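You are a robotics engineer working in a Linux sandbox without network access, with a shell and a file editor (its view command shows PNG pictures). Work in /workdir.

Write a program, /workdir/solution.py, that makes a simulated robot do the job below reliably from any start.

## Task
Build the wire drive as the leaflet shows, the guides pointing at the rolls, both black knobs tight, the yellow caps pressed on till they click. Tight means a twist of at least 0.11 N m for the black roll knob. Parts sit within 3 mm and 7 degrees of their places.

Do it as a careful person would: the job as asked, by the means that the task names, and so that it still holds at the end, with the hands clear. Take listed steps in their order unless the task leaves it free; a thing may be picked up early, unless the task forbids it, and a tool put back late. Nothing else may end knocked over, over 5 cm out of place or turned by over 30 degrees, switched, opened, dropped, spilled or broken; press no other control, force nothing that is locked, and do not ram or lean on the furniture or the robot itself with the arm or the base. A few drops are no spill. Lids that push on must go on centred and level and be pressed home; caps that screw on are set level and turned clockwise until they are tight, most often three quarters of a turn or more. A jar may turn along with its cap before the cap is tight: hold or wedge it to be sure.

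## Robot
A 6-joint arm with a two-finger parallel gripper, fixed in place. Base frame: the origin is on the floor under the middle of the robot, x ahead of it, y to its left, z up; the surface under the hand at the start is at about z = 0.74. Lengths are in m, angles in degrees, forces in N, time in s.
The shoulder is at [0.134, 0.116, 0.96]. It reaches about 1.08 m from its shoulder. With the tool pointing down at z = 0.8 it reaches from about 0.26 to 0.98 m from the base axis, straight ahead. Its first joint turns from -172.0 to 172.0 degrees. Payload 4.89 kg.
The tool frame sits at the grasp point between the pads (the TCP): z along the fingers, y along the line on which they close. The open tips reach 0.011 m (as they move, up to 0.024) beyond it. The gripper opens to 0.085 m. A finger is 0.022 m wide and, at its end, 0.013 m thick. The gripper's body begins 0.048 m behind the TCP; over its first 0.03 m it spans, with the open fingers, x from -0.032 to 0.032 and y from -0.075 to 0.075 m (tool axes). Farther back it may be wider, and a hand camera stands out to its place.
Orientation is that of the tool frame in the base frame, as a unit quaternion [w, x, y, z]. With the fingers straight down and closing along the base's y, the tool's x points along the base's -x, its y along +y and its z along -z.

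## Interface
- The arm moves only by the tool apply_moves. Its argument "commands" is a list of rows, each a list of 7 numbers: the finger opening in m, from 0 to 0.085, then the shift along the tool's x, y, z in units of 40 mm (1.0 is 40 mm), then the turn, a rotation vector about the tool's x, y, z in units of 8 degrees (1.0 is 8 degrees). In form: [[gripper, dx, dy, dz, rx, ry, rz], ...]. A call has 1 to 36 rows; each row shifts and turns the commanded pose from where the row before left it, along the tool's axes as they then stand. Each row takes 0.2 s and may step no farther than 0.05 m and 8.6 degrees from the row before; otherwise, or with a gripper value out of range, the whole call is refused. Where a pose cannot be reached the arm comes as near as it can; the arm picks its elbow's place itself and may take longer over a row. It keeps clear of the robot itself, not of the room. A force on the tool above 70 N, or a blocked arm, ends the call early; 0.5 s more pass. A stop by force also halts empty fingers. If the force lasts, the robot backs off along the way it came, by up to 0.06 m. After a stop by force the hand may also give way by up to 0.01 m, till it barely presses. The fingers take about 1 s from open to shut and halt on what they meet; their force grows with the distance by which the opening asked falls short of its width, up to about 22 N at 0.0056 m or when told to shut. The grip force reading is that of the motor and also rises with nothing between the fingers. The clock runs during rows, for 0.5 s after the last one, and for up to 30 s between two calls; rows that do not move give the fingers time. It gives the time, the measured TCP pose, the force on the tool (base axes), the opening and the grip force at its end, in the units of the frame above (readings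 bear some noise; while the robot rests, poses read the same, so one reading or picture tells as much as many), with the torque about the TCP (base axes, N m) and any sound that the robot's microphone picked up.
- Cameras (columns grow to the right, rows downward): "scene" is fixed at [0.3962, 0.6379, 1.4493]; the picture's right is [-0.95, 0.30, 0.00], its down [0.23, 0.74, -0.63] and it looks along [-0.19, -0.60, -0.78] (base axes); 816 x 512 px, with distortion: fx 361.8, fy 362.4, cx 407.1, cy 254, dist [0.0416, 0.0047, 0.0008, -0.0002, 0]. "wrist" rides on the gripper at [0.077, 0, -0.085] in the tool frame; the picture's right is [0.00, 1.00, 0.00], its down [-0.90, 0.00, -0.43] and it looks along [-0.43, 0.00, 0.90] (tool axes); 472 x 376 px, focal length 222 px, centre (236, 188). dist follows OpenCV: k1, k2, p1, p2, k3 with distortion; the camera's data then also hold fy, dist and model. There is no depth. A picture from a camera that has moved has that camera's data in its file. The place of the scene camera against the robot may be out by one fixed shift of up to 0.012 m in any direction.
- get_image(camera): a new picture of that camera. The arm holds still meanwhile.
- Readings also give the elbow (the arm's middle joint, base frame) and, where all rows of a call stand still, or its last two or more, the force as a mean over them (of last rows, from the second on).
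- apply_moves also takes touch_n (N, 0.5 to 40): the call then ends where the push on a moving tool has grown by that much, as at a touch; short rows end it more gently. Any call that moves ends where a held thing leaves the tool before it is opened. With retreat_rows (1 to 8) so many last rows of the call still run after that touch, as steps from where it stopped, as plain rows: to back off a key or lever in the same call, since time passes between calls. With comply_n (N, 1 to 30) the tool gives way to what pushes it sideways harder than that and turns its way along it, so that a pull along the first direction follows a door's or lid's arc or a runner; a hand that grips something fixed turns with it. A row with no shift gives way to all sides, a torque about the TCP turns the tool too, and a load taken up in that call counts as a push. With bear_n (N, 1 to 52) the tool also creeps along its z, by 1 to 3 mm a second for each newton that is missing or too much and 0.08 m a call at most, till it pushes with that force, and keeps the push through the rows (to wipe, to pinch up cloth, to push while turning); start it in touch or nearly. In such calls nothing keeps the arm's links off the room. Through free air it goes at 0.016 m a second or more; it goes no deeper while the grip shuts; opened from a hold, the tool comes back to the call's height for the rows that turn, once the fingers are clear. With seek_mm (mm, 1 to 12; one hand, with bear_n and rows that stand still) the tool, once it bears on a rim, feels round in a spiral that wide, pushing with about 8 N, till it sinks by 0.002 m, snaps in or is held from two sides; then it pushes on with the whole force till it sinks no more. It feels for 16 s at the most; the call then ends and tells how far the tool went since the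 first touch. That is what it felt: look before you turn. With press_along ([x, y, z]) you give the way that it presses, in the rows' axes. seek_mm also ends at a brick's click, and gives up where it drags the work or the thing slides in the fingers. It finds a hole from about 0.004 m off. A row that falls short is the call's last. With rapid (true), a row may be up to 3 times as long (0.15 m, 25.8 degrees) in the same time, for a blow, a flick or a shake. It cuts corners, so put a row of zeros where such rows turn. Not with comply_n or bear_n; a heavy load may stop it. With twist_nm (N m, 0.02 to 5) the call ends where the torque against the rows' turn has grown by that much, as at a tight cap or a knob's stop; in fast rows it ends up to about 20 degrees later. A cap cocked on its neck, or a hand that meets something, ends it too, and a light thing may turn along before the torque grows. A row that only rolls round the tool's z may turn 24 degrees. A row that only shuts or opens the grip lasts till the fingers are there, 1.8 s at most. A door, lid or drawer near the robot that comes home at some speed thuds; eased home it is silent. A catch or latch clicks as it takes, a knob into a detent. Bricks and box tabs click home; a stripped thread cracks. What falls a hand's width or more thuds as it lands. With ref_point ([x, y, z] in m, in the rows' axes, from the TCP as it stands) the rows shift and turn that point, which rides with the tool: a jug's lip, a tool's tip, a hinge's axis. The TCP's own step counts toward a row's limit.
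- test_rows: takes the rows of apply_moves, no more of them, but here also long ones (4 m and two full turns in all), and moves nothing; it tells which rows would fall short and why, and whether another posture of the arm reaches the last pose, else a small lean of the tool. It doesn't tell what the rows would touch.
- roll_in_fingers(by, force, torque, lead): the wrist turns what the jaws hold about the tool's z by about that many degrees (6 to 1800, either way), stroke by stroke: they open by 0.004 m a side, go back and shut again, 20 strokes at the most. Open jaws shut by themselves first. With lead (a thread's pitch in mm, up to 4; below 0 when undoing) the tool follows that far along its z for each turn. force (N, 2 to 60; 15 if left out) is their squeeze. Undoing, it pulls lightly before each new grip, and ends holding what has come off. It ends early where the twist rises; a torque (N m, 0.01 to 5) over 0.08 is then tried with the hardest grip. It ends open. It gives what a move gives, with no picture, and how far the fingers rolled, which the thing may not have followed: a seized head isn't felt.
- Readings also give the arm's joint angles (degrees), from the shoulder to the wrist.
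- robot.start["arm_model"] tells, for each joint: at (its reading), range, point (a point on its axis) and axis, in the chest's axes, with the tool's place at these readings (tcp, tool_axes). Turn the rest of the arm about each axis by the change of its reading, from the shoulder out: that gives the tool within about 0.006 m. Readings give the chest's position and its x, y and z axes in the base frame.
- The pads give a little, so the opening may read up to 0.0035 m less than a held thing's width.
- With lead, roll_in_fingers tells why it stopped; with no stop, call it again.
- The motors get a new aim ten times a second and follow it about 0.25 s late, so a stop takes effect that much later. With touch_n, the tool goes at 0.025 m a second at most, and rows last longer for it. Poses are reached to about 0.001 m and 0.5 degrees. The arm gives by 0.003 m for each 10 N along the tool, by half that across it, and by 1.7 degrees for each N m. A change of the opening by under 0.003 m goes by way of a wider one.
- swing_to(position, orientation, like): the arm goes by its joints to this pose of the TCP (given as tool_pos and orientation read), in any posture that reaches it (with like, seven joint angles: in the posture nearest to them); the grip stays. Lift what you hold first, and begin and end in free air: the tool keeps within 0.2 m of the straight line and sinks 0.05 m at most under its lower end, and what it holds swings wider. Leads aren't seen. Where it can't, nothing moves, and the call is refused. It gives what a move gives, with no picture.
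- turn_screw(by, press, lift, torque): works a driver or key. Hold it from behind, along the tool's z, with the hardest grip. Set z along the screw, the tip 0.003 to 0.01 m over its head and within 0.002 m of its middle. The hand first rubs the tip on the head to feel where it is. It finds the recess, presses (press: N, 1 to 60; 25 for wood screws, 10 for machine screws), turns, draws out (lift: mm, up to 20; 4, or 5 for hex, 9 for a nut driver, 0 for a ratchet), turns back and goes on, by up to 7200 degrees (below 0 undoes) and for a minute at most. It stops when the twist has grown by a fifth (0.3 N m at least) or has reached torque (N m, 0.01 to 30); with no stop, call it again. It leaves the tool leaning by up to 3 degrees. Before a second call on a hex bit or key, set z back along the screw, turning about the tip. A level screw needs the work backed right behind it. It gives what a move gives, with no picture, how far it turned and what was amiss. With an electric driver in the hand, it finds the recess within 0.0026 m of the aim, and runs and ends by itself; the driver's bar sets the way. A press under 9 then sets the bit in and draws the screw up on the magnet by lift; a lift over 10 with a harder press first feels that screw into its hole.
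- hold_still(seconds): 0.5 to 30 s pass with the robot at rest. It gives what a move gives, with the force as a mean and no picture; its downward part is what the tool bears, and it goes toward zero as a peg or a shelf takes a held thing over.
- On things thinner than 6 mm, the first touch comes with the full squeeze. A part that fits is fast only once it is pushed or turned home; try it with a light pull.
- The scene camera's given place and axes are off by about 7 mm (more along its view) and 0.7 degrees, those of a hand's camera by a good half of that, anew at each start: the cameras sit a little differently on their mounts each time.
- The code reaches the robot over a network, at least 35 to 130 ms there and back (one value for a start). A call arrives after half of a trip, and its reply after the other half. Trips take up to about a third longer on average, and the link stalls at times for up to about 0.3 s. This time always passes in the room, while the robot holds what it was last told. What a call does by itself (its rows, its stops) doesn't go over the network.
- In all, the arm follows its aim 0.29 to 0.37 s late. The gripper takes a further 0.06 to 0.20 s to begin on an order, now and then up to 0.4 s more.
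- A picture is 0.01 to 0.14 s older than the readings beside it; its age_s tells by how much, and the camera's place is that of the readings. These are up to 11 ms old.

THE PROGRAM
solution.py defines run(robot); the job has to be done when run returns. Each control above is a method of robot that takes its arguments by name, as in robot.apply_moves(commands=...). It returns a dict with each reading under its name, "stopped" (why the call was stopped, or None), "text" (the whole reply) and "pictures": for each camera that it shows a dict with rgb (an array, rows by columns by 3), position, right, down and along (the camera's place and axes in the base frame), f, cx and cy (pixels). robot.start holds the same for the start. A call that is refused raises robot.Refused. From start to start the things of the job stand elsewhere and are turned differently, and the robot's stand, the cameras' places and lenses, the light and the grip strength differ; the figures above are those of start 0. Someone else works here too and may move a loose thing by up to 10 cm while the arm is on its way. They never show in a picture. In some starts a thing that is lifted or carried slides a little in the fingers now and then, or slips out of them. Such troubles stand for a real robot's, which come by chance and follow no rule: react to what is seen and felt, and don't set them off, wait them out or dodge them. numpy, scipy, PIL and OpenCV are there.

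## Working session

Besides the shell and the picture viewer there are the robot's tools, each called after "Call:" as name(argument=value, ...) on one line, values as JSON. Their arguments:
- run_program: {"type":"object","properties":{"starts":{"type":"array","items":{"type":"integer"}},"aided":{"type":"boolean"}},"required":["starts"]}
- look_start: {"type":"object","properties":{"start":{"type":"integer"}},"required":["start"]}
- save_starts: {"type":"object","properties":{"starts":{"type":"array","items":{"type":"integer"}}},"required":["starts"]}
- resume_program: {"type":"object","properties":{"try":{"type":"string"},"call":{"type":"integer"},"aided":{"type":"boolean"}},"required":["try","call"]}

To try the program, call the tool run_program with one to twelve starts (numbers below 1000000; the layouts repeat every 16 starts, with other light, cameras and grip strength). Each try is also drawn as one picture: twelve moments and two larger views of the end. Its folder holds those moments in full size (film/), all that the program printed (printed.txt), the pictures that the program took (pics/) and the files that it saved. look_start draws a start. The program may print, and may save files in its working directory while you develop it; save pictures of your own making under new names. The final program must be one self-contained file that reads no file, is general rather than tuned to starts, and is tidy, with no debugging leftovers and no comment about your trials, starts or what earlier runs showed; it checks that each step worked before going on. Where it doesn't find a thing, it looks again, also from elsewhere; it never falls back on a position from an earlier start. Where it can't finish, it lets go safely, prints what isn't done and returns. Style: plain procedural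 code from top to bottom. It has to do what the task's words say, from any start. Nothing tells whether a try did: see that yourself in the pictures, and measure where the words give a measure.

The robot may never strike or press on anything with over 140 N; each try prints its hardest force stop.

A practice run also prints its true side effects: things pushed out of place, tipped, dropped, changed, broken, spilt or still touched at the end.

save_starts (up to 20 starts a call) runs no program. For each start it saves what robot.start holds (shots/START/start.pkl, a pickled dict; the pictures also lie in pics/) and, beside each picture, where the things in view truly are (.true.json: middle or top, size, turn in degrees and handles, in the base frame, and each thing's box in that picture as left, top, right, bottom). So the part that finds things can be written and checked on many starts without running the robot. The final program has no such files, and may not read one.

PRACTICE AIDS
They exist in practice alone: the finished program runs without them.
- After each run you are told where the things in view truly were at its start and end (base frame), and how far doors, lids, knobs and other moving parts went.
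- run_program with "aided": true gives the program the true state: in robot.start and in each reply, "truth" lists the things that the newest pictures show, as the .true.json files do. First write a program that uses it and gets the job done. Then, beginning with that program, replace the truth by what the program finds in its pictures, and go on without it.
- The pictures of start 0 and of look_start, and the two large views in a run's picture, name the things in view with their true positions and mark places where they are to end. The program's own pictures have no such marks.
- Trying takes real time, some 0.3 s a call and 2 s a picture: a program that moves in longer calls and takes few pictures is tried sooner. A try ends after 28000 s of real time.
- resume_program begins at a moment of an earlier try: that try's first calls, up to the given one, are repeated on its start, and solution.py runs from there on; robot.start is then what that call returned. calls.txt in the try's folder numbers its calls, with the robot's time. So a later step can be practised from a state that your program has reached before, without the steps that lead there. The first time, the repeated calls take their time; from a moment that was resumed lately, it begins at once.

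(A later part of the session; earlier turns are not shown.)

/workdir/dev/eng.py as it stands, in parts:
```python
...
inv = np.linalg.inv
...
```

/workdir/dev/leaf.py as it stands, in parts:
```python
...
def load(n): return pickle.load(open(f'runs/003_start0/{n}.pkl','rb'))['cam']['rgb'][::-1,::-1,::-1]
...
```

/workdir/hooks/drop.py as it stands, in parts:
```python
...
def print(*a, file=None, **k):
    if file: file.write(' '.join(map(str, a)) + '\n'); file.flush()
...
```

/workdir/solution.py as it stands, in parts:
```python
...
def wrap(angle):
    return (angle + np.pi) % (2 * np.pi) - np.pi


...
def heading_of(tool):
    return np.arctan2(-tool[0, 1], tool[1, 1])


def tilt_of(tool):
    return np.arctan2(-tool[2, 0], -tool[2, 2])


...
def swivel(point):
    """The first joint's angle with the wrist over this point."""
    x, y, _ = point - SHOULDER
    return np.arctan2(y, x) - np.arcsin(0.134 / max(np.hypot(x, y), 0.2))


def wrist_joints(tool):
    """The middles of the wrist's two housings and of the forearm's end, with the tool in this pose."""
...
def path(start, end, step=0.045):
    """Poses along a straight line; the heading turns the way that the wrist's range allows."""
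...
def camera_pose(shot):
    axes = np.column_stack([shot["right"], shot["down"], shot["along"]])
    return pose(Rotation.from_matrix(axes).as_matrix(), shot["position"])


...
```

Call:
run_program(starts=[232,233,234,235,236,237,238,239,240,241,242,243], aided=false)

```text
start 232: the program ran to its end; ended at 1716 s after 615 calls; force stops 0; side effects: none; picture: runs/033_start232/film.png
truly, at the start (base frame, m): small pinion middle [0.802, -0.516, 0.75], turned -67.0 degrees; guide block middle [0.831, -0.287, 0.756], turned 38.0 degrees; blue inlet guide middle [0.774, -0.419, 0.747], turned 23.0 degrees; brass outlet guide middle [0.596, -0.833, 0.747], turned -119.0 degrees; large gear middle [0.965, -0.366, 0.751], turned -16.0 degrees; feed roll middle [0.882, -0.075, 0.746], turned -37.0 degrees; red pressure arm middle [0.639, -0.298, 0.749], turned -121.0 degrees; orange tensioner middle [0.544, -0.579, 0.747], turned 48.0 degrees; large gear middle [0.54, -0.709, 0.751], turned 64.0 degrees; feed roll middle [0.374, -0.603, 0.746], turned 131.0 degrees; green pressure arm middle [0.457, -0.53, 0.749], turned -11.0 degrees; orange tensioner middle [0.461, -0.777, 0.747], turned -18.0 degrees; black roll knob middle [0.729, -0.186, 0.749], turned 101.0 degrees; yellow pivot cap middle [0.891, -0.242, 0.747], turned -143.0 degrees; black roll knob middle [0.318, -0.707, 0.749], turned -64.0 degrees; yellow pivot cap middle [0.22, -0.704, 0.747], turned -85.0 degrees
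truly, at the end (base frame, m): small pinion middle [0.586, -0.416, 0.822], turned -83.0 degrees; guide block middle [0.614, -0.445, 0.828], turned 45.0 degrees; blue inlet guide middle [0.674, -0.385, 0.828], turned 45.0 degrees; brass outlet guide middle [0.555, -0.503, 0.828], turned -135.0 degrees; large gear middle [0.578, -0.454, 0.823], turned -119.0 degrees; feed roll middle [0.578, -0.455, 0.828], turned -72.0 degrees; red pressure arm middle [0.666, -0.431, 0.832], turned -133.0 degrees; orange tensioner middle [0.718, -0.448, 0.83], turned -45.0 degrees; large gear middle [0.624, -0.409, 0.823], turned 159.0 degrees; feed roll middle [0.625, -0.409, 0.828], turned -129.0 degrees; green pressure arm middle [0.601, -0.497, 0.832], turned -136.0 degrees; orange tensioner middle [0.618, -0.548, 0.83], turned -45.0 degrees; black roll knob middle [0.578, -0.454, 0.844], turned 122.0 degrees; yellow pivot cap middle [0.658, -0.465, 0.846], turned -158.0 degrees; black roll knob middle [0.624, -0.409, 0.844], turned -55.0 degrees; yellow pivot cap middle [0.635, -0.488, 0.846], turned -2.0 degrees
Setback: lifting the brass guide was stopped
Setback: the fingers met something beside the red arm
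Setback: the arm was stopped on its way: stopped in row 8: the held thing left the tool; the commanded pose is now the measured one
Setback: the arm was stopped on its way: stopped in row 8: the held thing left the tool; the commanded pose is now the measured one
Setback: the arm was stopped on its way: stopped in row 7: the held thing left the tool; the commanded pose is now the measured one
Setback: the green arm did not go into its seat
Setback: the green arm does not seem to be in its seat
Setback: the arm was stopped on its way: stopped in row 2: the held thing left the tool; the commanded pose is now the measured one
The wire drive is built.

start 233: the program ran to its end; ended at 1657 s after 589 calls; force stops 0; side effects: none; picture: runs/033_start233/film.png
truly, at the start (base frame, m): small pinion middle [0.618, -0.063, 0.75], turned -148.0 degrees; guide block middle [0.836, 0.188, 0.756], turned -135.0 degrees; blue inlet guide middle [0.851, -0.072, 0.747], turned 42.0 degrees; brass outlet guide middle [0.641, -0.346, 0.747], turned 93.0 degrees; large gear middle [0.806, -0.27, 0.751], turned -46.0 degrees; feed roll middle [0.743, -0.009, 0.746], turned -125.0 degrees; red pressure arm middle [0.777, -0.131, 0.749], turned 2.0 degrees; orange tensioner middle [0.378, -0.476, 0.747], turned 0.0 degrees; large gear middle [0.396, -0.329, 0.751], turned -136.0 degrees; feed roll middle [0.28, -0.388, 0.746], turned -124.0 degrees; green pressure arm middle [0.511, -0.363, 0.749], turned 107.0 degrees; orange tensioner middle [0.415, -0.22, 0.747], turned -51.0 degrees; black roll knob middle [0.71, 0.072, 0.749], turned 171.0 degrees; yellow pivot cap middle [0.972, 0.055, 0.747], turned -30.0 degrees; black roll knob middle [0.278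, -0.49, 0.749], turned -178.0 degrees; yellow pivot cap middle [0.502, -0.484, 0.747], turned -21.0 degrees
truly, at the end (base frame, m): small pinion middle [0.551, -0.169, 0.822], turned -110.0 degrees; guide block middle [0.579, -0.197, 0.828], turned -135.0 degrees; blue inlet guide middle [0.638, -0.138, 0.828], turned 45.0 degrees; brass outlet guide middle [0.519, -0.256, 0.828], turned -135.0 degrees; large gear middle [0.543, -0.206, 0.823], turned 30.0 degrees; feed roll middle [0.588, -0.161, 0.828], turned -90.0 degrees; red pressure arm middle [0.631, -0.183, 0.832], turned -134.0 degrees; orange tensioner middle [0.682, -0.201, 0.83], turned -45.0 degrees; large gear middle [0.589, -0.161, 0.823], turned -39.0 degrees; feed roll middle [0.544, -0.206, 0.828], turned -9.0 degrees; green pressure arm middle [0.565, -0.249, 0.832], turned -137.0 degrees; orange tensioner middle [0.583, -0.3, 0.83], turned -45.0 degrees; black roll knob middle [0.588, -0.161, 0.844], turned 114.0 degrees; yellow pivot cap middle [0.6, -0.24, 0.846], turned -21.0 degrees; black roll knob middle [0.543, -0.206, 0.844], turned -106.0 degrees; yellow pivot cap middle [0.622, -0.218, 0.846], turned 5.0 degrees
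Setback: lifting the blue guide was stopped
Setback: the brass guide is no longer where it was seen
Setback: the fingers did not shut on the tensioner
Setback: the fingers did not shut on the tensioner
Setback: the tensioner does not seem to be in its seat
Setback: the fingers did not shut on the tensioner
Setback: the fingers did not shut on the tensioner
The wire drive is built.

start 234: the program ran to its end; ended at 1320 s after 489 calls; force stops 0; side effects: none; picture: runs/033_start234/film.png
truly, at the start (base frame, m): small pinion middle [0.203, 0.509, 0.75], turned -14.0 degrees; guide block middle [0.351, 0.804, 0.756], turned 94.0 degrees; blue inlet guide middle [0.232, 0.658, 0.747], turned -111.0 degrees; brass outlet guide middle [0.633, 0.346, 0.747], turned 149.0 degrees; large gear middle [0.165, 0.575, 0.751], turned 152.0 degrees; feed roll middle [0.096, 0.641, 0.746], turned 130.0 degrees; red pressure arm middle [0.526, 0.559, 0.749], turned -20.0 degrees; orange tensioner middle [0.35, 0.312, 0.747], turned -19.0 degrees; large gear middle [0.444, 0.32, 0.751], turned 15.0 degrees; feed roll middle [0.58, 0.264, 0.746], turned 158.0 degrees; green pressure arm middle [0.555, 0.454, 0.749], turned -128.0 degrees; orange tensioner middle [0.709, 0.392, 0.747], turned 52.0 degrees; black roll knob middle [0.062, 0.776, 0.749], turned 144.0 degrees; black roll knob middle [0.524, 0.18, 0.749], turned 99.0 degrees; yellow pivot cap middle [0.636, 0.091, 0.747], turned -152.0 degrees
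truly, at the end (base frame, m): small pinion middle [0.345, 0.445, 0.822], turned -9.0 degrees; guide block middle [0.374, 0.472, 0.828], turned 135.0 degrees; blue inlet guide middle [0.314, 0.532, 0.828], turned 135.0 degrees; brass outlet guide middle [0.433, 0.414, 0.828], turned -45.0 degrees; large gear middle [0.338, 0.482, 0.823], turned -160.0 degrees; feed roll middle [0.338, 0.482, 0.828], turned 175.0 degrees; red pressure arm middle [0.359, 0.525, 0.832], turned -43.0 degrees; orange tensioner middle [0.378, 0.576, 0.83], turned 45.0 degrees; large gear middle [0.383, 0.437, 0.823], turned 3.0 degrees; feed roll middle [0.383, 0.437, 0.828], turned 114.0 degrees; green pressure arm middle [0.426, 0.459, 0.832], turned -46.0 degrees; orange tensioner middle [0.477, 0.477, 0.83], turned 45.0 degrees; black roll knob middle [0.383, 0.437, 0.844], turned 146.0 degrees; yellow pivot cap middle [0.417, 0.494, 0.846], turned 8.0 degrees; black roll knob middle [0.338, 0.482, 0.844], turned 120.0 degrees; yellow pivot cap middle [0.394, 0.516, 0.846], turned -102.0 degrees
Setback: the red arm does not seem to be in its seat
Setback: the green arm has slid in the fingers
The wire drive is built.

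start 235: the program ran to its end; ended at 1261 s after 468 calls; force stops 0; side effects: none; picture: runs/033_start235/film.png
truly, at the start (base frame, m): small pinion middle [0.351, 0.686, 0.75], turned -118.0 degrees; guide block middle [0.307, 0.494, 0.756], turned 106.0 degrees; blue inlet guide middle [0.477, 0.591, 0.747], turned -141.0 degrees; brass outlet guide middle [0.645, 0.351, 0.747], turned 170.0 degrees; large gear middle [0.287, 0.419, 0.751], turned -114.0 degrees; feed roll middle [0.204, 0.585, 0.746], turned 125.0 degrees; red pressure arm middle [0.165, 0.753, 0.749], turned 36.0 degrees; orange tensioner middle [0.575, 0.506, 0.747], turned -158.0 degrees; large gear middle [0.818, 0.372, 0.751], turned -179.0 degrees; feed roll middle [0.621, 0.182, 0.746], turned -140.0 degrees; green pressure arm middle [0.551, 0.286, 0.749], turned -114.0 degrees; orange tensioner middle [0.811, 0.177, 0.747], turned -106.0 degrees; black roll knob middle [0.43, 0.607, 0.749], turned -74.0 degrees; yellow pivot cap middle [0.27, 0.551, 0.747], turned 122.0 degrees; black roll knob middle [0.599, 0.105, 0.749], turned -121.0 degrees; yellow pivot cap middle [0.739, 0.299, 0.747], turned -71.0 degrees
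truly, at the end (base frame, m): small pinion middle [0.416, 0.374, 0.822], turned -144.0 degrees; guide block middle [0.444, 0.402, 0.828], turned 135.0 degrees; blue inlet guide middle [0.385, 0.461, 0.828], turned 135.0 degrees; brass outlet guide middle [0.503, 0.342, 0.828], turned -45.0 degrees; large gear middle [0.454, 0.366, 0.823], turned 36.0 degrees; feed roll middle [0.454, 0.366, 0.828], turned 31.0 degrees; red pressure arm middle [0.43, 0.454, 0.832], turned -44.0 degrees; orange tensioner middle [0.449, 0.505, 0.83], turned 45.0 degrees; large gear middle [0.409, 0.412, 0.823], turned -30.0 degrees; feed roll middle [0.409, 0.412, 0.828], turned 177.0 degrees; green pressure arm middle [0.497, 0.389, 0.832], turned -46.0 degrees; orange tensioner middle [0.548, 0.406, 0.83], turned 45.0 degrees; black roll knob middle [0.409, 0.412, 0.844], turned -101.0 degrees; yellow pivot cap middle [0.488, 0.423, 0.846], turned 67.0 degrees; black roll knob middle [0.454, 0.366, 0.844], turned -41.0 degrees; yellow pivot cap middle [0.465, 0.445, 0.846], turned -35.0 degrees
Setback: the gear is no longer where it was seen
Setback: the arm was stopped on its way: stopped in row 13: the held thing left the tool; the commanded pose is now the measured one
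The wire drive is built.

start 236: the program ran to its end; ended at 1044 s after 378 calls; force stops 0; side effects: none; picture: runs/033_start236/film.png
truly, at the start (base frame, m): small pinion middle [0.744, 0.347, 0.75], turned 16.0 degrees; guide block middle [0.669, 0.387, 0.756], turned -114.0 degrees; blue inlet guide middle [0.834, 0.353, 0.747], turned 72.0 degrees; brass outlet guide middle [0.895, -0.116, 0.747], turned -165.0 degrees; large gear middle [0.841, 0.47, 0.751], turned 25.0 degrees; feed roll middle [0.72, 0.515, 0.746], turned 39.0 degrees; red pressure arm middle [0.93, 0.12, 0.749], turned 35.0 degrees; orange tensioner middle [0.907, -0.024, 0.747], turned 106.0 degrees; large gear middle [0.701, -0.057, 0.751], turned 111.0 degrees; feed roll middle [0.674, -0.189, 0.746], turned -36.0 degrees; green pressure arm middle [0.799, -0.133, 0.749], turned -104.0 degrees; orange tensioner middle [0.848, 0.028, 0.747], turned -95.0 degrees; black roll knob middle [0.794, 0.62, 0.749], turned -160.0 degrees; yellow pivot cap middle [0.704, 0.591, 0.747], turned 78.0 degrees; black roll knob middle [0.795, -0.288, 0.749], turned 146.0 degrees; yellow pivot cap middle [0.897, -0.195, 0.747], turned 39.0 degrees
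truly, at the end (base frame, m): small pinion middle [0.709, 0.17, 0.822], turned 107.0 degrees; guide block middle [0.748, 0.17, 0.828], turned -90.0 degrees; blue inlet guide middle [0.749, 0.254, 0.828], turned 89.0 degrees; brass outlet guide middle [0.748, 0.086, 0.828], turned -90.0 degrees; large gear middle [0.73, 0.138, 0.823], turned -75.0 degrees; feed roll middle [0.73, 0.202, 0.828], turned 81.0 degrees; red pressure arm middle [0.776, 0.216, 0.832], turned -89.0 degrees; orange tensioner middle [0.824, 0.1, 0.83], turned 0.0 degrees; large gear middle [0.73, 0.202, 0.823], turned -150.0 degrees; feed roll middle [0.73, 0.139, 0.828], turned -79.0 degrees; green pressure arm middle [0.775, 0.124, 0.832], turned -92.0 degrees; orange tensioner middle [0.825, 0.24, 0.83], turned 0.0 degrees; black roll knob middle [0.73, 0.202, 0.844], turned 149.0 degrees; yellow pivot cap middle [0.794, 0.186, 0.846], turned 158.0 degrees; black roll knob middle [0.73, 0.138, 0.844], turned -161.0 degrees; yellow pivot cap middle [0.794, 0.154, 0.846], turned 100.0 degrees
The wire drive is built.

start 237: the program ran to its end; ended at 1010 s after 358 calls; force stops 0; side effects: none; picture: runs/033_start237/film.png
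truly, at the start (base frame, m): small pinion middle [0.184, 0.495, 0.75], turned 167.0 degrees; guide block middle [0.174, 0.654, 0.756], turned 139.0 degrees; blue inlet guide middle [0.281, 0.741, 0.747], turned 121.0 degrees; brass outlet guide middle [0.526, 0.463, 0.747], turned 77.0 degrees; large gear middle [0.25, 0.841, 0.751], turned -39.0 degrees; feed roll middle [-0.059, 0.673, 0.746], turned 83.0 degrees; red pressure arm middle [0.086, 0.62, 0.749], turned -77.0 degrees; orange tensioner middle [0.584, 0.2, 0.747], turned 42.0 degrees; large gear middle [0.515, 0.368, 0.751], turned -52.0 degrees; feed roll middle [0.467, 0.148, 0.746], turned -41.0 degrees; green pressure arm middle [0.436, 0.267, 0.749], turned -103.0 degrees; orange tensioner middle [0.644, 0.259, 0.747], turned -88.0 degrees; black roll knob middle [0.038, 0.786, 0.749], turned -9.0 degrees; yellow pivot cap middle [0.221, 0.678, 0.747], turned 110.0 degrees; black roll knob middle [0.555, 0.258, 0.749], turned -16.0 degrees; yellow pivot cap middle [0.6, 0.403, 0.747], turned 39.0 degrees
truly, at the end (base frame, m): small pinion middle [0.31, 0.41, 0.822], turned -147.0 degrees; guide block middle [0.338, 0.437, 0.828], turned 135.0 degrees; blue inlet guide middle [0.279, 0.497, 0.828], turned 135.0 degrees; brass outlet guide middle [0.397, 0.378, 0.828], turned -45.0 degrees; large gear middle [0.348, 0.401, 0.823], turned -134.0 degrees; feed roll middle [0.348, 0.401, 0.828], turned -32.0 degrees; red pressure arm middle [0.324, 0.49, 0.832], turned -44.0 degrees; orange tensioner middle [0.342, 0.541, 0.83], turned 45.0 degrees; large gear middle [0.302, 0.447, 0.823], turned 44.0 degrees; feed roll middle [0.302, 0.447, 0.828], turned 69.0 degrees; green pressure arm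 middle [0.391, 0.424, 0.832], turned -46.0 degrees; orange tensioner middle [0.441, 0.442, 0.83], turned 45.0 degrees; black roll knob middle [0.348, 0.402, 0.844], turned -9.0 degrees; yellow pivot cap middle [0.359, 0.481, 0.846], turned 83.0 degrees; black roll knob middle [0.303, 0.447, 0.844], turned -3.0 degrees; yellow pivot cap middle [0.382, 0.458, 0.846], turned 44.0 degrees
The wire drive is built.

start 238: the program ran to its end; ended at 1219 s after 439 calls; force stops 0; side effects: none; picture: runs/033_start238/film.png
truly, at the start (base frame, m): small pinion middle [0.462, 0.126, 0.75], turned -32.0 degrees; guide block middle [0.443, 0.298, 0.756], turned -177.0 degrees; blue inlet guide middle [0.713, 0.222, 0.747], turned -26.0 degrees; brass outlet guide middle [0.642, -0.326, 0.747], turned -148.0 degrees; large gear middle [0.718, 0.352, 0.751], turned -58.0 degrees; feed roll middle [0.54, 0.22, 0.746], turned -79.0 degrees; red pressure arm middle [0.712, 0.075, 0.749], turned -103.0 degrees; orange tensioner middle [0.717, -0.409, 0.747], turned -67.0 degrees; large gear middle [0.507, -0.125, 0.751], turned 143.0 degrees; feed roll middle [0.507, -0.387, 0.746], turned 103.0 degrees; green pressure arm middle [0.703, -0.123, 0.749], turned -145.0 degrees; orange tensioner middle [0.61, -0.147, 0.747], turned 112.0 degrees; black roll knob middle [0.542, 0.274, 0.749], turned -10.0 degrees; yellow pivot cap middle [0.588, 0.333, 0.747], turned -95.0 degrees; black roll knob middle [0.551, -0.292, 0.749], turned -122.0 degrees; yellow pivot cap middle [0.632, -0.206, 0.747], turned 7.0 degrees
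truly, at the end (base frame, m): small pinion middle [0.509, 0.02, 0.822], turned -11.0 degrees; guide block middle [0.549, 0.02, 0.828], turned 90.0 degrees; blue inlet guide middle [0.549, 0.104, 0.828], turned 90.0 degrees; brass outlet guide middle [0.548, -0.064, 0.828], turned -90.0 degrees; large gear middle [0.53, -0.012, 0.823], turned -152.0 degrees; feed roll middle [0.53, -0.012, 0.828], turned 131.0 degrees; red pressure arm middle [0.576, 0.067, 0.832], turned -89.0 degrees; orange tensioner middle [0.624, 0.09, 0.83], turned 0.0 degrees; large gear middle [0.53, 0.052, 0.823], turned 143.0 degrees; feed roll middle [0.53, 0.051, 0.828], turned 153.0 degrees; green pressure arm middle [0.576, -0.027, 0.832], turned -91.0 degrees; orange tensioner middle [0.624, -0.05, 0.83], turned 0.0 degrees; black roll knob middle [0.53, 0.052, 0.844], turned -43.0 degrees; yellow pivot cap middle [0.594, 0.004, 0.846], turned -165.0 degrees; black roll knob middle [0.53, -0.012, 0.844], turned -42.0 degrees; yellow pivot cap middle [0.594, 0.036, 0.846], turned 26.0 degrees
Setback: the knob did not go into its seat
The wire drive is built.

start 239: the program ran to its end; ended at 1050 s after 374 calls; force stops 0; side effects: none; picture: runs/033_start239/film.png
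truly, at the start (base frame, m): small pinion middle [0.346, 0.289, 0.75], turned 14.0 degrees; guide block middle [0.242, 0.614, 0.756], turned -140.0 degrees; blue inlet guide middle [0.349, 0.69, 0.747], turned -36.0 degrees; brass outlet guide middle [0.671, 0.315, 0.747], turned 69.0 degrees; large gear middle [0.263, 0.437, 0.751], turned -51.0 degrees; feed roll middle [0.075, 0.567, 0.746], turned 19.0 degrees; red pressure arm middle [0.48, 0.571, 0.749], turned -69.0 degrees; orange tensioner middle [0.796, 0.292, 0.747], turned 78.0 degrees; large gear middle [0.684, 0.024, 0.751], turned -116.0 degrees; feed roll middle [0.573, 0.242, 0.746], turned 176.0 degrees; green pressure arm middle [0.61, 0.488, 0.749], turned -32.0 degrees; orange tensioner middle [0.745, 0.068, 0.747], turned -32.0 degrees; black roll knob middle [0.161, 0.59, 0.749], turned 51.0 degrees; yellow pivot cap middle [0.129, 0.618, 0.747], turned -131.0 degrees; black roll knob middle [0.58, 0.13, 0.749], turned -29.0 degrees; yellow pivot cap middle [0.87, 0.177, 0.747], turned -109.0 degrees
truly, at the end (base frame, m): small pinion middle [0.381, 0.338, 0.822], turned -2.0 degrees; guide block middle [0.409, 0.366, 0.828], turned 135.0 degrees; blue inlet guide middle [0.35, 0.426, 0.828], turned 135.0 degrees; brass outlet guide middle [0.468, 0.307, 0.828], turned -46.0 degrees; large gear middle [0.373, 0.376, 0.823], turned -92.0 degrees; feed roll middle [0.418, 0.331, 0.828], turned -94.0 degrees; red pressure arm middle [0.396, 0.419, 0.832], turned -44.0 degrees; orange tensioner middle [0.512, 0.371, 0.83], turned 45.0 degrees; large gear middle [0.418, 0.331, 0.823], turned -141.0 degrees; feed roll middle [0.373, 0.376, 0.828], turned 130.0 degrees; green pressure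 arm middle [0.461, 0.353, 0.832], turned -46.0 degrees; orange tensioner middle [0.413, 0.47, 0.83], turned 45.0 degrees; black roll knob middle [0.419, 0.331, 0.844], turned 43.0 degrees; yellow pivot cap middle [0.453, 0.387, 0.846], turned 164.0 degrees; black roll knob middle [0.373, 0.376, 0.844], turned -6.0 degrees; yellow pivot cap middle [0.43, 0.41, 0.846], turned -112.0 degrees
The wire drive is built.

start 240: the program ran to its end; ended at 1367 s after 509 calls; force stops 0; side effects: none; picture: runs/033_start240/film.png
truly, at the start (base frame, m): small pinion middle [0.543, 0.122, 0.75], turned -98.0 degrees; guide block middle [0.526, 0.182, 0.756], turned 26.0 degrees; blue inlet guide middle [0.845, 0.142, 0.747], turned 168.0 degrees; brass outlet guide middle [0.77, -0.167, 0.747], turned -81.0 degrees; large gear middle [0.807, 0.029, 0.751], turned -55.0 degrees; feed roll middle [0.605, 0.306, 0.746], turned -50.0 degrees; red pressure arm middle [0.704, 0.24, 0.749], turned 32.0 degrees; orange tensioner middle [0.694, -0.315, 0.747], turned 23.0 degrees; large gear middle [0.821, -0.073, 0.751], turned -70.0 degrees; feed roll middle [0.552, -0.236, 0.746], turned 30.0 degrees; green pressure arm middle [0.674, -0.186, 0.749], turned 70.0 degrees; orange tensioner middle [0.885, -0.115, 0.747], turned 88.0 degrees; black roll knob middle [0.671, 0.369, 0.749], turned 170.0 degrees; yellow pivot cap middle [0.569, 0.397, 0.747], turned 51.0 degrees; black roll knob middle [0.695, -0.379, 0.749], turned 150.0 degrees; yellow pivot cap middle [0.78, -0.295, 0.747], turned -38.0 degrees
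truly, at the end (base frame, m): small pinion middle [0.608, 0.02, 0.822], turned -109.0 degrees; guide block middle [0.648, 0.02, 0.828], turned -90.0 degrees; blue inlet guide middle [0.648, 0.104, 0.828], turned 92.0 degrees; brass outlet guide middle [0.649, -0.064, 0.828], turned -91.0 degrees; large gear middle [0.63, -0.012, 0.823], turned -116.0 degrees; feed roll middle [0.63, 0.053, 0.828], turned -154.0 degrees; red pressure arm middle [0.676, 0.067, 0.832], turned -89.0 degrees; orange tensioner middle [0.724, -0.051, 0.83], turned 0.0 degrees; large gear middle [0.63, 0.052, 0.823], turned -156.0 degrees; feed roll middle [0.629, -0.013, 0.828], turned 3.0 degrees; green pressure arm middle [0.675, -0.027, 0.832], turned -92.0 degrees; orange tensioner middle [0.725, 0.09, 0.83], turned -1.0 degrees; black roll knob middle [0.63, -0.012, 0.844], turned -172.0 degrees; yellow pivot cap middle [0.694, 0.036, 0.846], turned 11.0 degrees; black roll knob middle [0.63, 0.052, 0.844], turned 166.0 degrees; yellow pivot cap middle [0.694, 0.004, 0.846], turned -59.0 degrees
Setback: the arm was stopped on its way: stopped in row 11: the held thing left the tool; the commanded pose is now the measured one
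Setback: the arm was stopped on its way: stopped in row 7: the held thing left the tool; the commanded pose is now the measured one
Setback: the arm was stopped on its way: stopped in row 9: the held thing left the tool; the commanded pose is now the measured one
Setback: the fingers did not shut on the knob
Setback: the arm was stopped on its way: stopped in row 33: the held thing left the tool; the commanded pose is now the measured one
The wire drive is built.

start 241: the program ran to its end; ended at 1122 s after 427 calls; force stops 0; side effects: none; picture: runs/033_start241/film.png
truly, at the start (base frame, m): small pinion middle [0.254, 0.701, 0.75], turned 97.0 degrees; guide block middle [0.545, 0.737, 0.756], turned -127.0 degrees; blue inlet guide middle [0.454, 0.716, 0.747], turned 88.0 degrees; brass outlet guide middle [0.728, 0.515, 0.747], turned 133.0 degrees; large gear middle [0.367, 0.674, 0.751], turned 173.0 degrees; feed roll middle [0.183, 0.894, 0.746], turned 71.0 degrees; red pressure arm middle [0.403, 0.846, 0.749], turned -138.0 degrees; orange tensioner middle [0.699, 0.604, 0.747], turned -49.0 degrees; large gear middle [0.597, 0.418, 0.751], turned 128.0 degrees; feed roll middle [0.852, 0.251, 0.746], turned -133.0 degrees; green pressure arm middle [0.864, 0.426, 0.749], turned -53.0 degrees; orange tensioner middle [0.797, 0.189, 0.747], turned 153.0 degrees; black roll knob middle [0.123, 0.786, 0.749], turned 151.0 degrees; yellow pivot cap middle [0.332, 0.734, 0.747], turned 120.0 degrees; black roll knob middle [0.709, 0.341, 0.749], turned 124.0 degrees; yellow pivot cap middle [0.907, 0.284, 0.747], turned -29.0 degrees
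truly, at the end (base frame, m): small pinion middle [0.487, 0.516, 0.822], turned 71.0 degrees; guide block middle [0.515, 0.544, 0.828], turned -45.0 degrees; blue inlet guide middle [0.455, 0.603, 0.828], turned 136.0 degrees; brass outlet guide middle [0.574, 0.484, 0.828], turned -45.0 degrees; large gear middle [0.479, 0.553, 0.823], turned 178.0 degrees; feed roll middle [0.479, 0.553, 0.828], turned 116.0 degrees; red pressure arm middle [0.501, 0.596, 0.832], turned -43.0 degrees; orange tensioner middle [0.618, 0.548, 0.83], turned 46.0 degrees; large gear middle [0.524, 0.508, 0.823], turned 134.0 degrees; feed roll middle [0.524, 0.508, 0.828], turned -166.0 degrees; green pressure arm middle [0.567, 0.53, 0.832], turned -47.0 degrees; orange tensioner middle [0.519, 0.647, 0.83], turned 45.0 degrees; black roll knob middle [0.525, 0.508, 0.844], turned 151.0 degrees; yellow pivot cap middle [0.536, 0.587, 0.846], turned 105.0 degrees; black roll knob middle [0.479, 0.553, 0.844], turned 113.0 degrees; yellow pivot cap middle [0.559, 0.564, 0.846], turned -33.0 degrees
The wire drive is built.

start 242: the program ran to its end; ended at 1469 s after 526 calls; force stops 0; side effects: none; picture: runs/033_start242/film.png
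truly, at the start (base frame, m): small pinion middle [0.209, 0.68, 0.75], turned 94.0 degrees; guide block middle [0.258, 0.767, 0.756], turned -15.0 degrees; blue inlet guide middle [0.237, 0.818, 0.747], turned -146.0 degrees; brass outlet guide middle [0.589, 0.607, 0.747], turned 134.0 degrees; large gear middle [0.354, 0.898, 0.751], turned 101.0 degrees; feed roll middle [0.02, 0.747, 0.746], turned -32.0 degrees; red pressure arm middle [0.51, 0.694, 0.749], turned 152.0 degrees; orange tensioner middle [0.582, 0.546, 0.747], turned 134.0 degrees; large gear middle [0.643, 0.293, 0.751], turned 93.0 degrees; feed roll middle [0.549, 0.209, 0.746], turned -27.0 degrees; green pressure arm middle [0.44, 0.386, 0.749], turned -54.0 degrees; orange tensioner middle [0.744, 0.451, 0.747], turned 95.0 degrees; black roll knob middle [0.142, 0.773, 0.749], turned -156.0 degrees; yellow pivot cap middle [0.1, 0.825, 0.747], turned 37.0 degrees; black roll knob middle [0.524, 0.346, 0.749], turned -114.0 degrees; yellow pivot cap middle [0.645, 0.484, 0.747], turned -147.0 degrees
truly, at the end (base frame, m): small pinion middle [0.31, 0.55, 0.822], turned 58.0 degrees; guide block middle [0.338, 0.578, 0.828], turned -45.0 degrees; blue inlet guide middle [0.279, 0.638, 0.828], turned 135.0 degrees; brass outlet guide middle [0.398, 0.52, 0.828], turned -45.0 degrees; large gear middle [0.348, 0.543, 0.823], turned -113.0 degrees; feed roll middle [0.348, 0.543, 0.828], turned -145.0 degrees; red pressure arm middle [0.324, 0.631, 0.832], turned -44.0 degrees; orange tensioner middle [0.343, 0.682, 0.83], turned 45.0 degrees; large gear middle [0.302, 0.588, 0.823], turned 73.0 degrees; feed roll middle [0.302, 0.588, 0.828], turned 71.0 degrees; green pressure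 arm middle [0.39, 0.565, 0.832], turned -47.0 degrees; orange tensioner middle [0.441, 0.583, 0.83], turned 45.0 degrees; black roll knob middle [0.348, 0.543, 0.844], turned -136.0 degrees; yellow pivot cap middle [0.382, 0.6, 0.846], turned 57.0 degrees; black roll knob middle [0.303, 0.588, 0.844], turned -121.0 degrees; yellow pivot cap middle [0.359, 0.622, 0.846], turned -123.0 degrees
Setback: the arm was stopped on its way: stopped in row 8: the held thing left the tool; the commanded pose is now the measured one
Setback: the blue guide has slid in the fingers
Setback: the arm was stopped on its way: stopped in row 7: the held thing left the tool; the commanded pose is now the measured one
Setback: the arm was stopped on its way: stopped in row 14: the held thing left the tool; the commanded pose is now the measured one
The wire drive is built.

start 243: the program ran to its end; ended at 1364 s after 498 calls; force stops 0; side effects: none; picture: runs/033_start243/film.png
truly, at the start (base frame, m): small pinion middle [0.03, 0.911, 0.75], turned -66.0 degrees; guide block middle [0.275, 0.712, 0.756], turned -1.0 degrees; blue inlet guide middle [0.253, 0.851, 0.747], turned 169.0 degrees; brass outlet guide middle [0.66, 0.595, 0.747], turned 138.0 degrees; large gear middle [0.125, 0.964, 0.751], turned -60.0 degrees; feed roll middle [0.118, 0.844, 0.746], turned 42.0 degrees; red pressure arm middle [0.318, 0.783, 0.749], turned 161.0 degrees; orange tensioner middle [0.78, 0.387, 0.747], turned 17.0 degrees; large gear middle [0.772, 0.29, 0.751], turned 143.0 degrees; feed roll middle [0.619, 0.207, 0.746], turned -88.0 degrees; green pressure arm middle [0.561, 0.685, 0.749], turned 80.0 degrees; orange tensioner middle [0.704, 0.263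, 0.747], turned 101.0 degrees; black roll knob middle [0.117, 0.773, 0.749], turned -49.0 degrees; black roll knob middle [0.543, 0.302, 0.749], turned 151.0 degrees; yellow pivot cap middle [0.536, 0.489, 0.747], turned 141.0 degrees
truly, at the end (base frame, m): small pinion middle [0.381, 0.551, 0.822], turned -100.0 degrees; guide block middle [0.409, 0.579, 0.828], turned -45.0 degrees; blue inlet guide middle [0.349, 0.638, 0.828], turned 136.0 degrees; brass outlet guide middle [0.469, 0.52, 0.828], turned -45.0 degrees; large gear middle [0.418, 0.543, 0.823], turned 177.0 degrees; feed roll middle [0.373, 0.587, 0.828], turned 82.0 degrees; red pressure arm middle [0.395, 0.632, 0.832], turned -45.0 degrees; orange tensioner middle [0.413, 0.682, 0.83], turned 46.0 degrees; large gear middle [0.373, 0.588, 0.823], turned -100.0 degrees; feed roll middle [0.418, 0.542, 0.828], turned -139.0 degrees; green pressure arm middle [0.462, 0.566, 0.832], turned -46.0 degrees; orange tensioner middle [0.512, 0.583, 0.83], turned 45.0 degrees; black roll knob middle [0.419, 0.543, 0.844], turned -52.0 degrees; yellow pivot cap middle [0.452, 0.6, 0.846], turned -130.0 degrees; black roll knob middle [0.373, 0.588, 0.844], turned 163.0 degrees; yellow pivot cap middle [0.43, 0.622, 0.846], turned 46.0 degrees
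Setback: the gear has slid in the fingers
Setback: the red arm stands askew
Setback: the tensioner does not seem to be in its seat
Setback: the tensioner did not go into its seat
The wire drive is built.
```

```bash
cd /workdir; ls runs/033_start232 | head; ls dev; grep -n -i 'hold_still\|twist' runs/033_start232/calls.txt | cut -c1-260 | head -12
```

```text
calls.txt
film
film.png
pics
printed.txt
solution.py
ba0.py
base.py
build.sh
crop.py
data.py
dbg.py
drive0.pkl
drive1.pkl
drive2.pkl
drives.pkl
ed.py
eng.py
fitdrive.py
fitdrive2.py
fitdrive3.py
fitparts.py
fitparts2.py
geo.py
gmm.py
lay.py
leaf.py
lg.py
lib.py
odd.py
ov.py
prof.py
shape.py
sheet.py
slips.py
sm.py
stat.py
t1.py
t10.py
t11.py
t12.py
t13.py
t14.py
t15.py
t16.py
t17.py
t18.py
t19.py
t2.py
t20.py
t21.py
t22.py
t23.py
t24.py
t25.py
t26.py
t27.py
t28.py
t29.py
t3.py
t30.py
t31.py
t32.py
t33.py
t34.py
t4.py
t5.py
t6.py
t7.py
t8.py
t9.py
255:255 666.0 s hold_still
282:282 857.1 s hold_still
```

View /workdir/runs/033_start232/film.png

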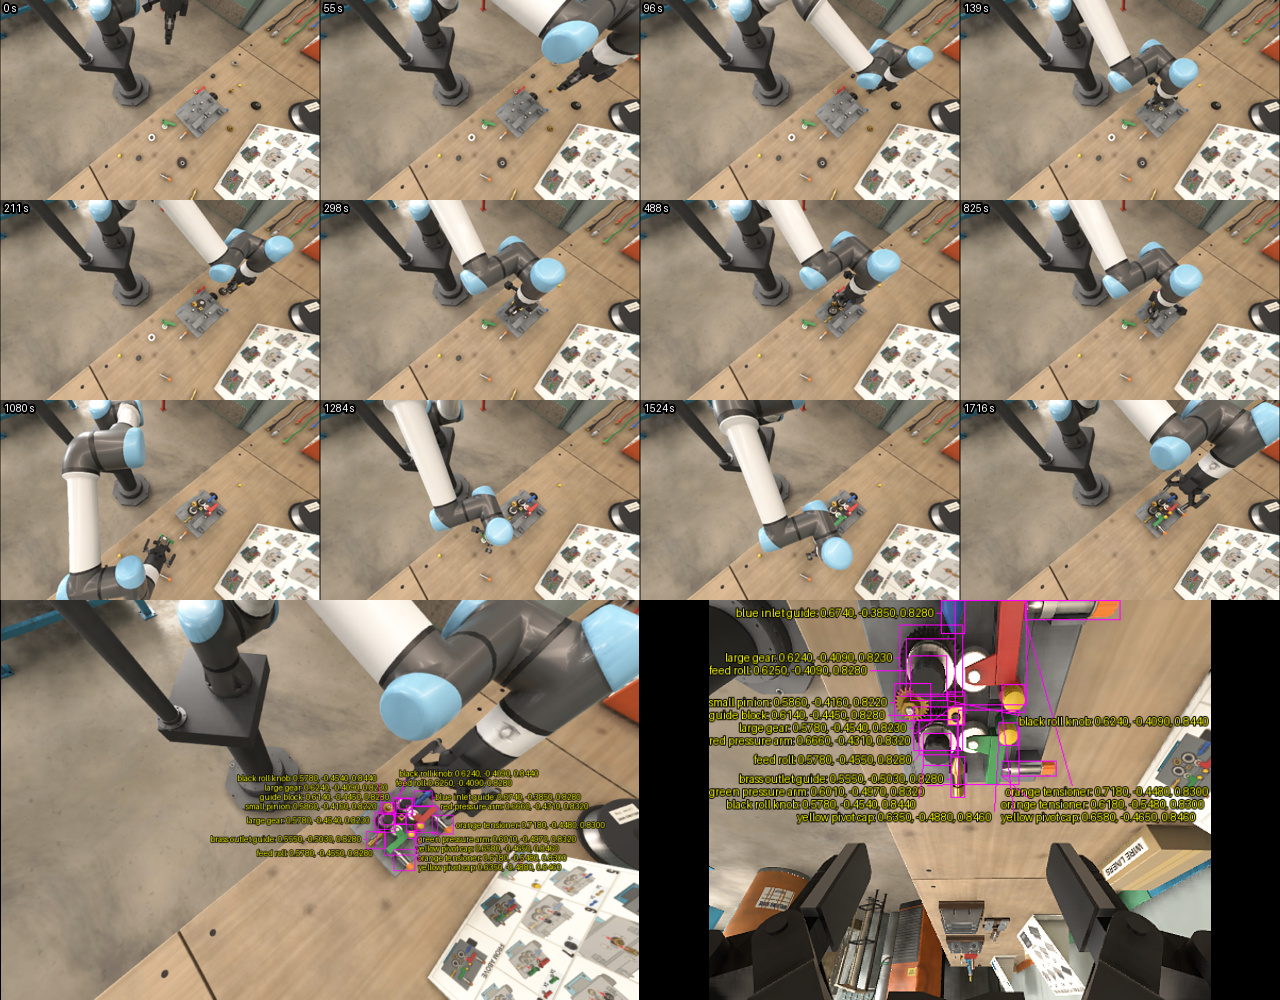

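```bash
cd /workdir; for s in 232 233 234 235 236 237 238 239 240 241 242 243; do echo $s hold_still $(grep -c hold_still runs/033_start$s/calls.txt) roll $(grep -c roll_in runs/033_start$s/calls.txt) slips $(grep -c 'left the tool\|lifting\|slipped' runs/033_start$s/printed.txt); done; ls runs/033_start233/pics | wc -l; ls runs/033_start233/pics | tail -90 | grep png | tr '\n' ' '; sed -n 1,30p dev/sheet.py; tail -5 runs/033_start233/calls.txt
```

```text
232 hold_still 2 roll 6 slips 5
233 hold_still 2 roll 6 slips 1
234 hold_still 2 roll 6 slips 0
235 hold_still 2 roll 6 slips 1
236 hold_still 2 roll 6 slips 0
237 hold_still 2 roll 6 slips 0
238 hold_still 2 roll 6 slips 0
239 hold_still 2 roll 6 slips 0
240 hold_still 2 roll 6 slips 4
241 hold_still 3 roll 7 slips 0
242 hold_still 2 roll 6 slips 3
243 hold_still 2 roll 6 slips 0
342
498_wrist.png 500_wrist.png 502_wrist.png 506_wrist.png 510_wrist.png 514_wrist.png 516_wrist.png 518_wrist.png 520_wrist.png 522_wrist.png 525_wrist.png 529_wrist.png 534_wrist.png 536_wrist.png 538_wrist.png 540_wrist.png 542_wrist.png 544_wrist.png 548_wrist.png 555_wrist.png 557_wrist.png 559_wrist.png 562_wrist.png 564_wrist.png 566_wrist.png 570_wrist.png 573_wrist.png 580_wrist.png 582_wrist.png 584_wrist.png 589_wrist.png 592_wrist.png 602_wrist.png 604_wrist.png 609_wrist.png 616_wrist.png 618_wrist.png 622_wrist.png 625_wrist.png 634_wrist.png 636_wrist.png 638_wrist.png 640_wrist.png 642_wrist.png 644_wrist.png import sys,cv2,glob,pickle,numpy as np
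# sheet.py run n n n ... (call numbers of the log); n:x,y crops 156x124 at 3x
tiles=[];run=None
for a in sys.argv[1:]:
    if not a[0].isdigit():
        run=a;ns=[e['n'] for e in pickle.load(open(run+'/ev.pkl','rb'))['ev']];fs=sorted(glob.glob(run+'/pics/*wrist.png'),key=lambda f:int(f.split('/')[-1].split('_')[0]))[1:];continue
    n=int(a.split(':')[0]);i=next(i for i,m in enumerate(ns) if m>=n);im=cv2.imread(fs[i])
    if ':' in a:
        x,y=map(int,a.split(':')[1].split(','));im=cv2.resize(im[max(y-62,0):y+63,max(x-78,0):x+79],(472,376),interpolation=cv2.INTER_CUBIC)
    cv2.putText(im,f"{run.split('start')[-1]} #{ns[i]}",(4,16),0,.55,(0,0,255),2);tiles.append(im)
n=min(4,len(tiles));tiles+=[tiles[0]*0]*(-len(tiles)%n)
cv2.imwrite('/workdir/v/a.png',np.vstack([np.hstack(tiles[i:i+n]) for i in range(0,len(tiles),n)]))
585 1632.3 s apply_moves
586 1632.4 s get_image
587 1634.5 s apply_moves
588 1634.6 s get_image
589 1656.5 s apply_moves
```

```bash
cd /workdir; cat > dev/sheet2.py <<'E'
import sys,cv2,glob,numpy as np
run=sys.argv[1];a,b=int(sys.argv[2]),int(sys.argv[3]);sc=float(sys.argv[4]) if len(sys.argv)>4 else .5
fs=sorted(glob.glob(run+'/pics/*wrist.png'),key=lambda f:int(f.split('/')[-1].split('_')[0]))
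tiles=[]
for f in fs:
    n=int(f.split('/')[-1].split('_')[0])
    if a<=n<=b:
        im=cv2.resize(cv2.imread(f),None,fx=sc,fy=sc,interpolation=cv2.INTER_AREA);cv2.putText(im,str(n),(4,16),0,.55,(0,0,255),2);tiles.append(im)
n=min(int(1900/(472*sc)),len(tiles));tiles+=[tiles[0]*0]*(-len(tiles)%n)
cv2.imwrite('/workdir/v/a.png',np.vstack([np.hstack(tiles[i:i+n]) for i in range(0,len(tiles),n)]))
E
python dev/sheet2.py runs/033_start233 425 592 0.5
```

```text
(no output)
```

View /workdir/v/a.png

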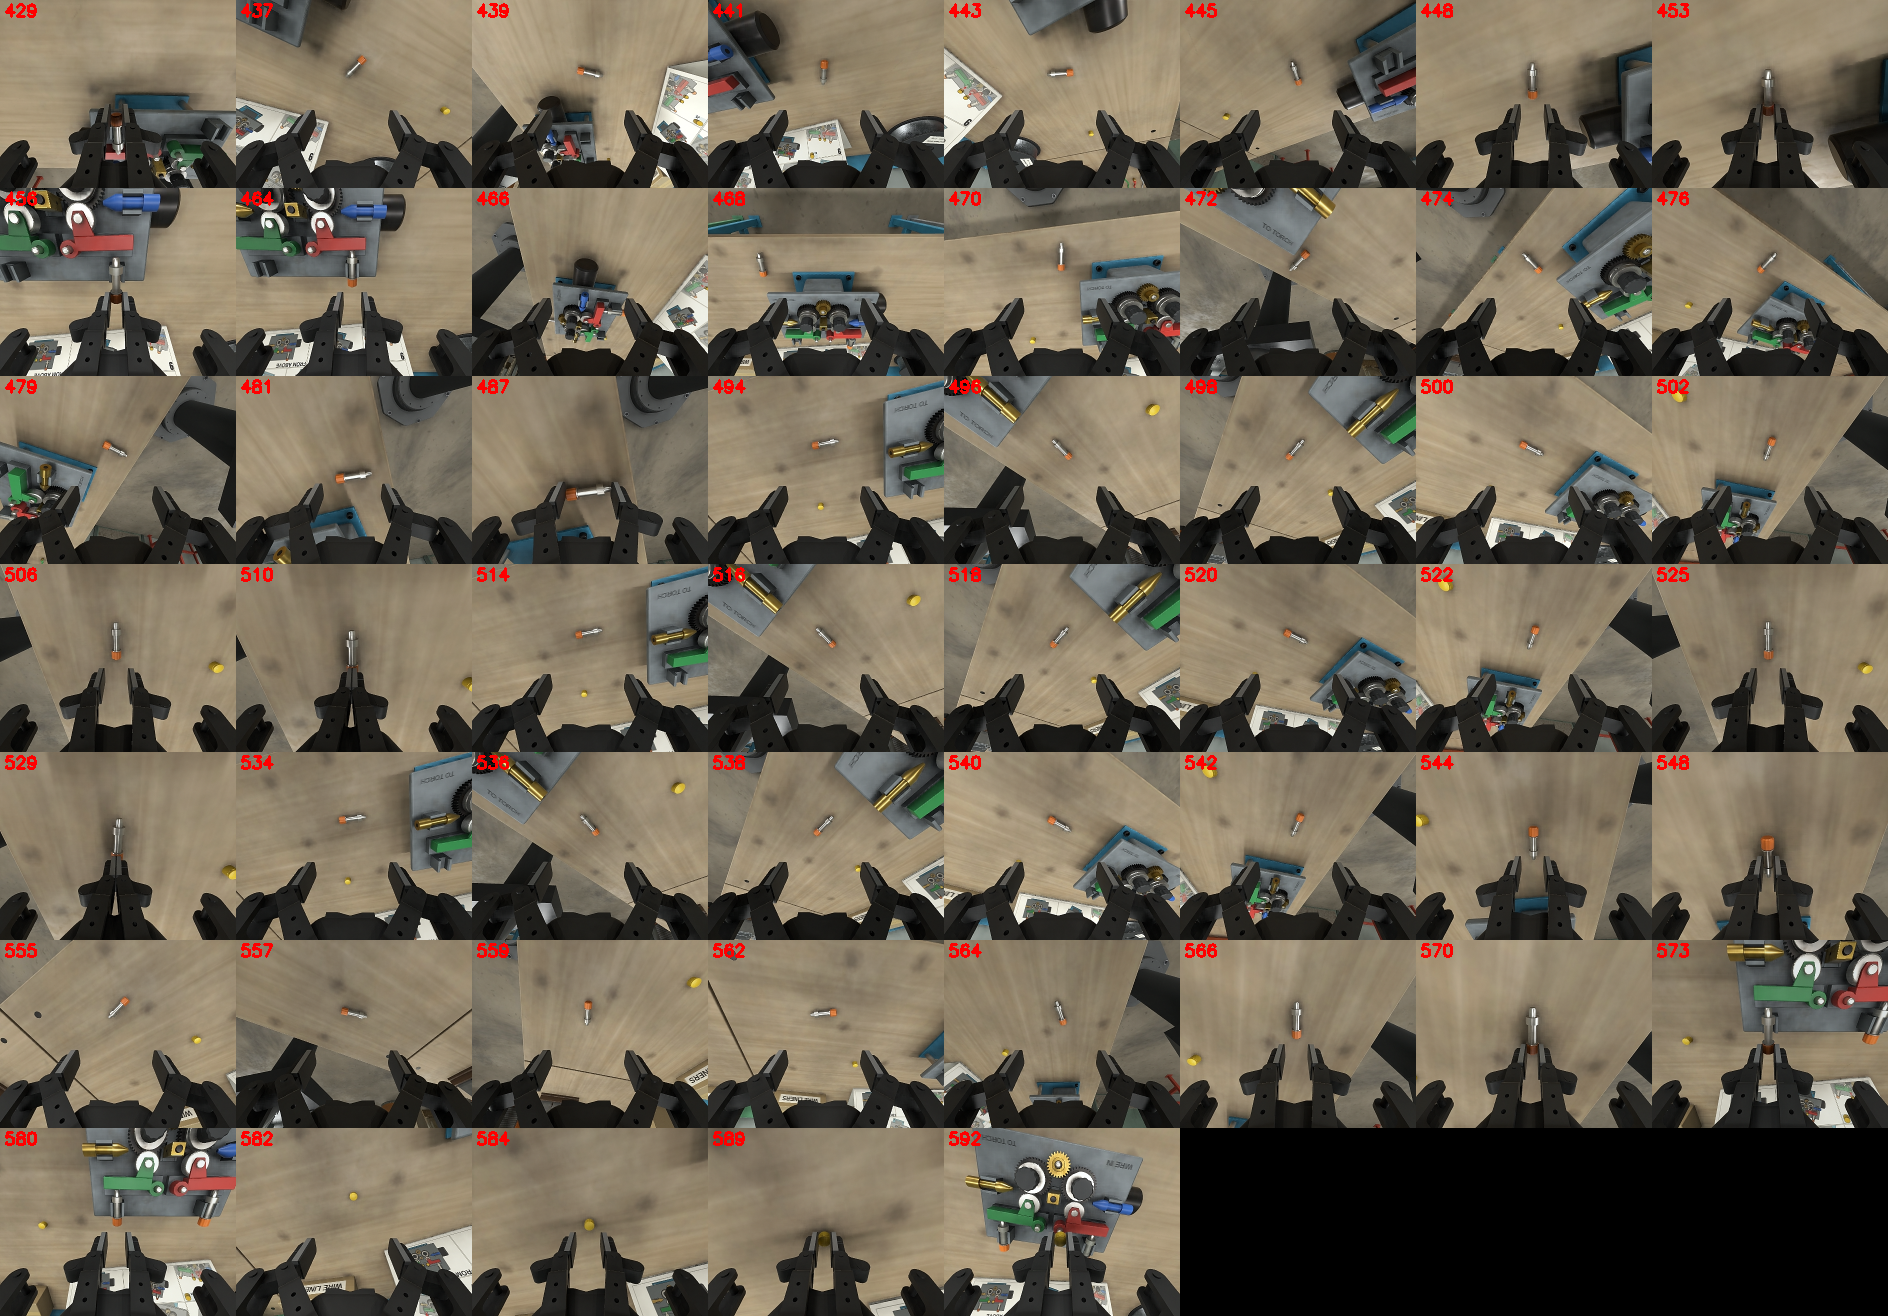

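```bash
cd /workdir; cat > /tmp/p.py <<'E'
import sys,json,numpy as np
sys.path.insert(0,'/workdir')
import solution as S
run=sys.argv[1]
for n in map(int,sys.argv[2:]):
    j=json.load(open(f'{run}/pics/{n:03d}_wrist.json'))
    t=S.camera_pose(j)@np.linalg.inv(S.MOUNT)
    print(n,t[:3,3].round(4),'head',round(S.heading_of(t)/S.DEG,1),'tilt',round(S.tilt_of(t)/S.DEG,1),'z',t[:3,2].round(3),'roll',round(S.wrap(S.heading_of(t)-S.swivel(t[:3,3]))/S.DEG), 'arm',round(np.linalg.norm(S.wrist_joints(t)[2]-S.SHOULDER),3))
E
python /tmp/p.py runs/033_start233 448 453 481 487 506 510 525 529 544 548 566 570; python dev/sheet2.py runs/033_start233 345 445 0.5
```

```text
448 [ 0.7837 -0.1004  0.8123] head 115.5 tilt 0.2 z [-0.006  0.    -1.   ] roll 134 arm 0.627
453 [ 0.7834 -0.0996  0.7667] head 114.6 tilt 0.2 z [ 0.001  0.005 -1.   ] roll 133 arm 0.62
481 [ 0.4076 -0.2284  0.8035] head 26.5 tilt 0.5 z [ 0.009  0.002 -1.   ] roll 79 arm 0.304
487 [ 0.4077 -0.227   0.7622] head 27.3 tilt 0.1 z [-0.     0.004 -1.   ] roll 79 arm 0.297
506 [ 0.3989 -0.3508  0.8122] head -137.6 tilt -0.2 z [ 0.001  0.005 -1.   ] roll -76 arm 0.382
510 [ 0.4022 -0.3485  0.7733] head -137.1 tilt -0.3 z [ 0.005  0.003 -1.   ] roll -76 arm 0.373
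525 [ 0.4012 -0.3546  0.8109] head -136.8 tilt -0.2 z [ 0.003  0.001 -1.   ] roll -75 arm 0.385
529 [ 0.4052 -0.3519  0.7733] head -136.8 tilt -0.3 z [ 0.008 -0.001 -1.   ] roll -75 arm 0.377
544 [ 0.4309 -0.3275  0.8114] head 39.7 tilt 0.1 z [-0.     0.005 -1.   ] roll 97 arm 0.389
548 [ 0.4295 -0.3258  0.7673] head 39.7 tilt 0.2 z [-0.001  0.005 -1.   ] roll 97 arm 0.378
566 [ 0.3137 -0.431   0.8113] head 59.1 tilt 0.5 z [ 0.005  0.008 -1.   ] roll 134 arm 0.394
570 [ 0.3158 -0.4301  0.7667] head 58.2 tilt 0.3 z [ 0.009  0.001 -1.   ] roll 133 arm 0.384
```

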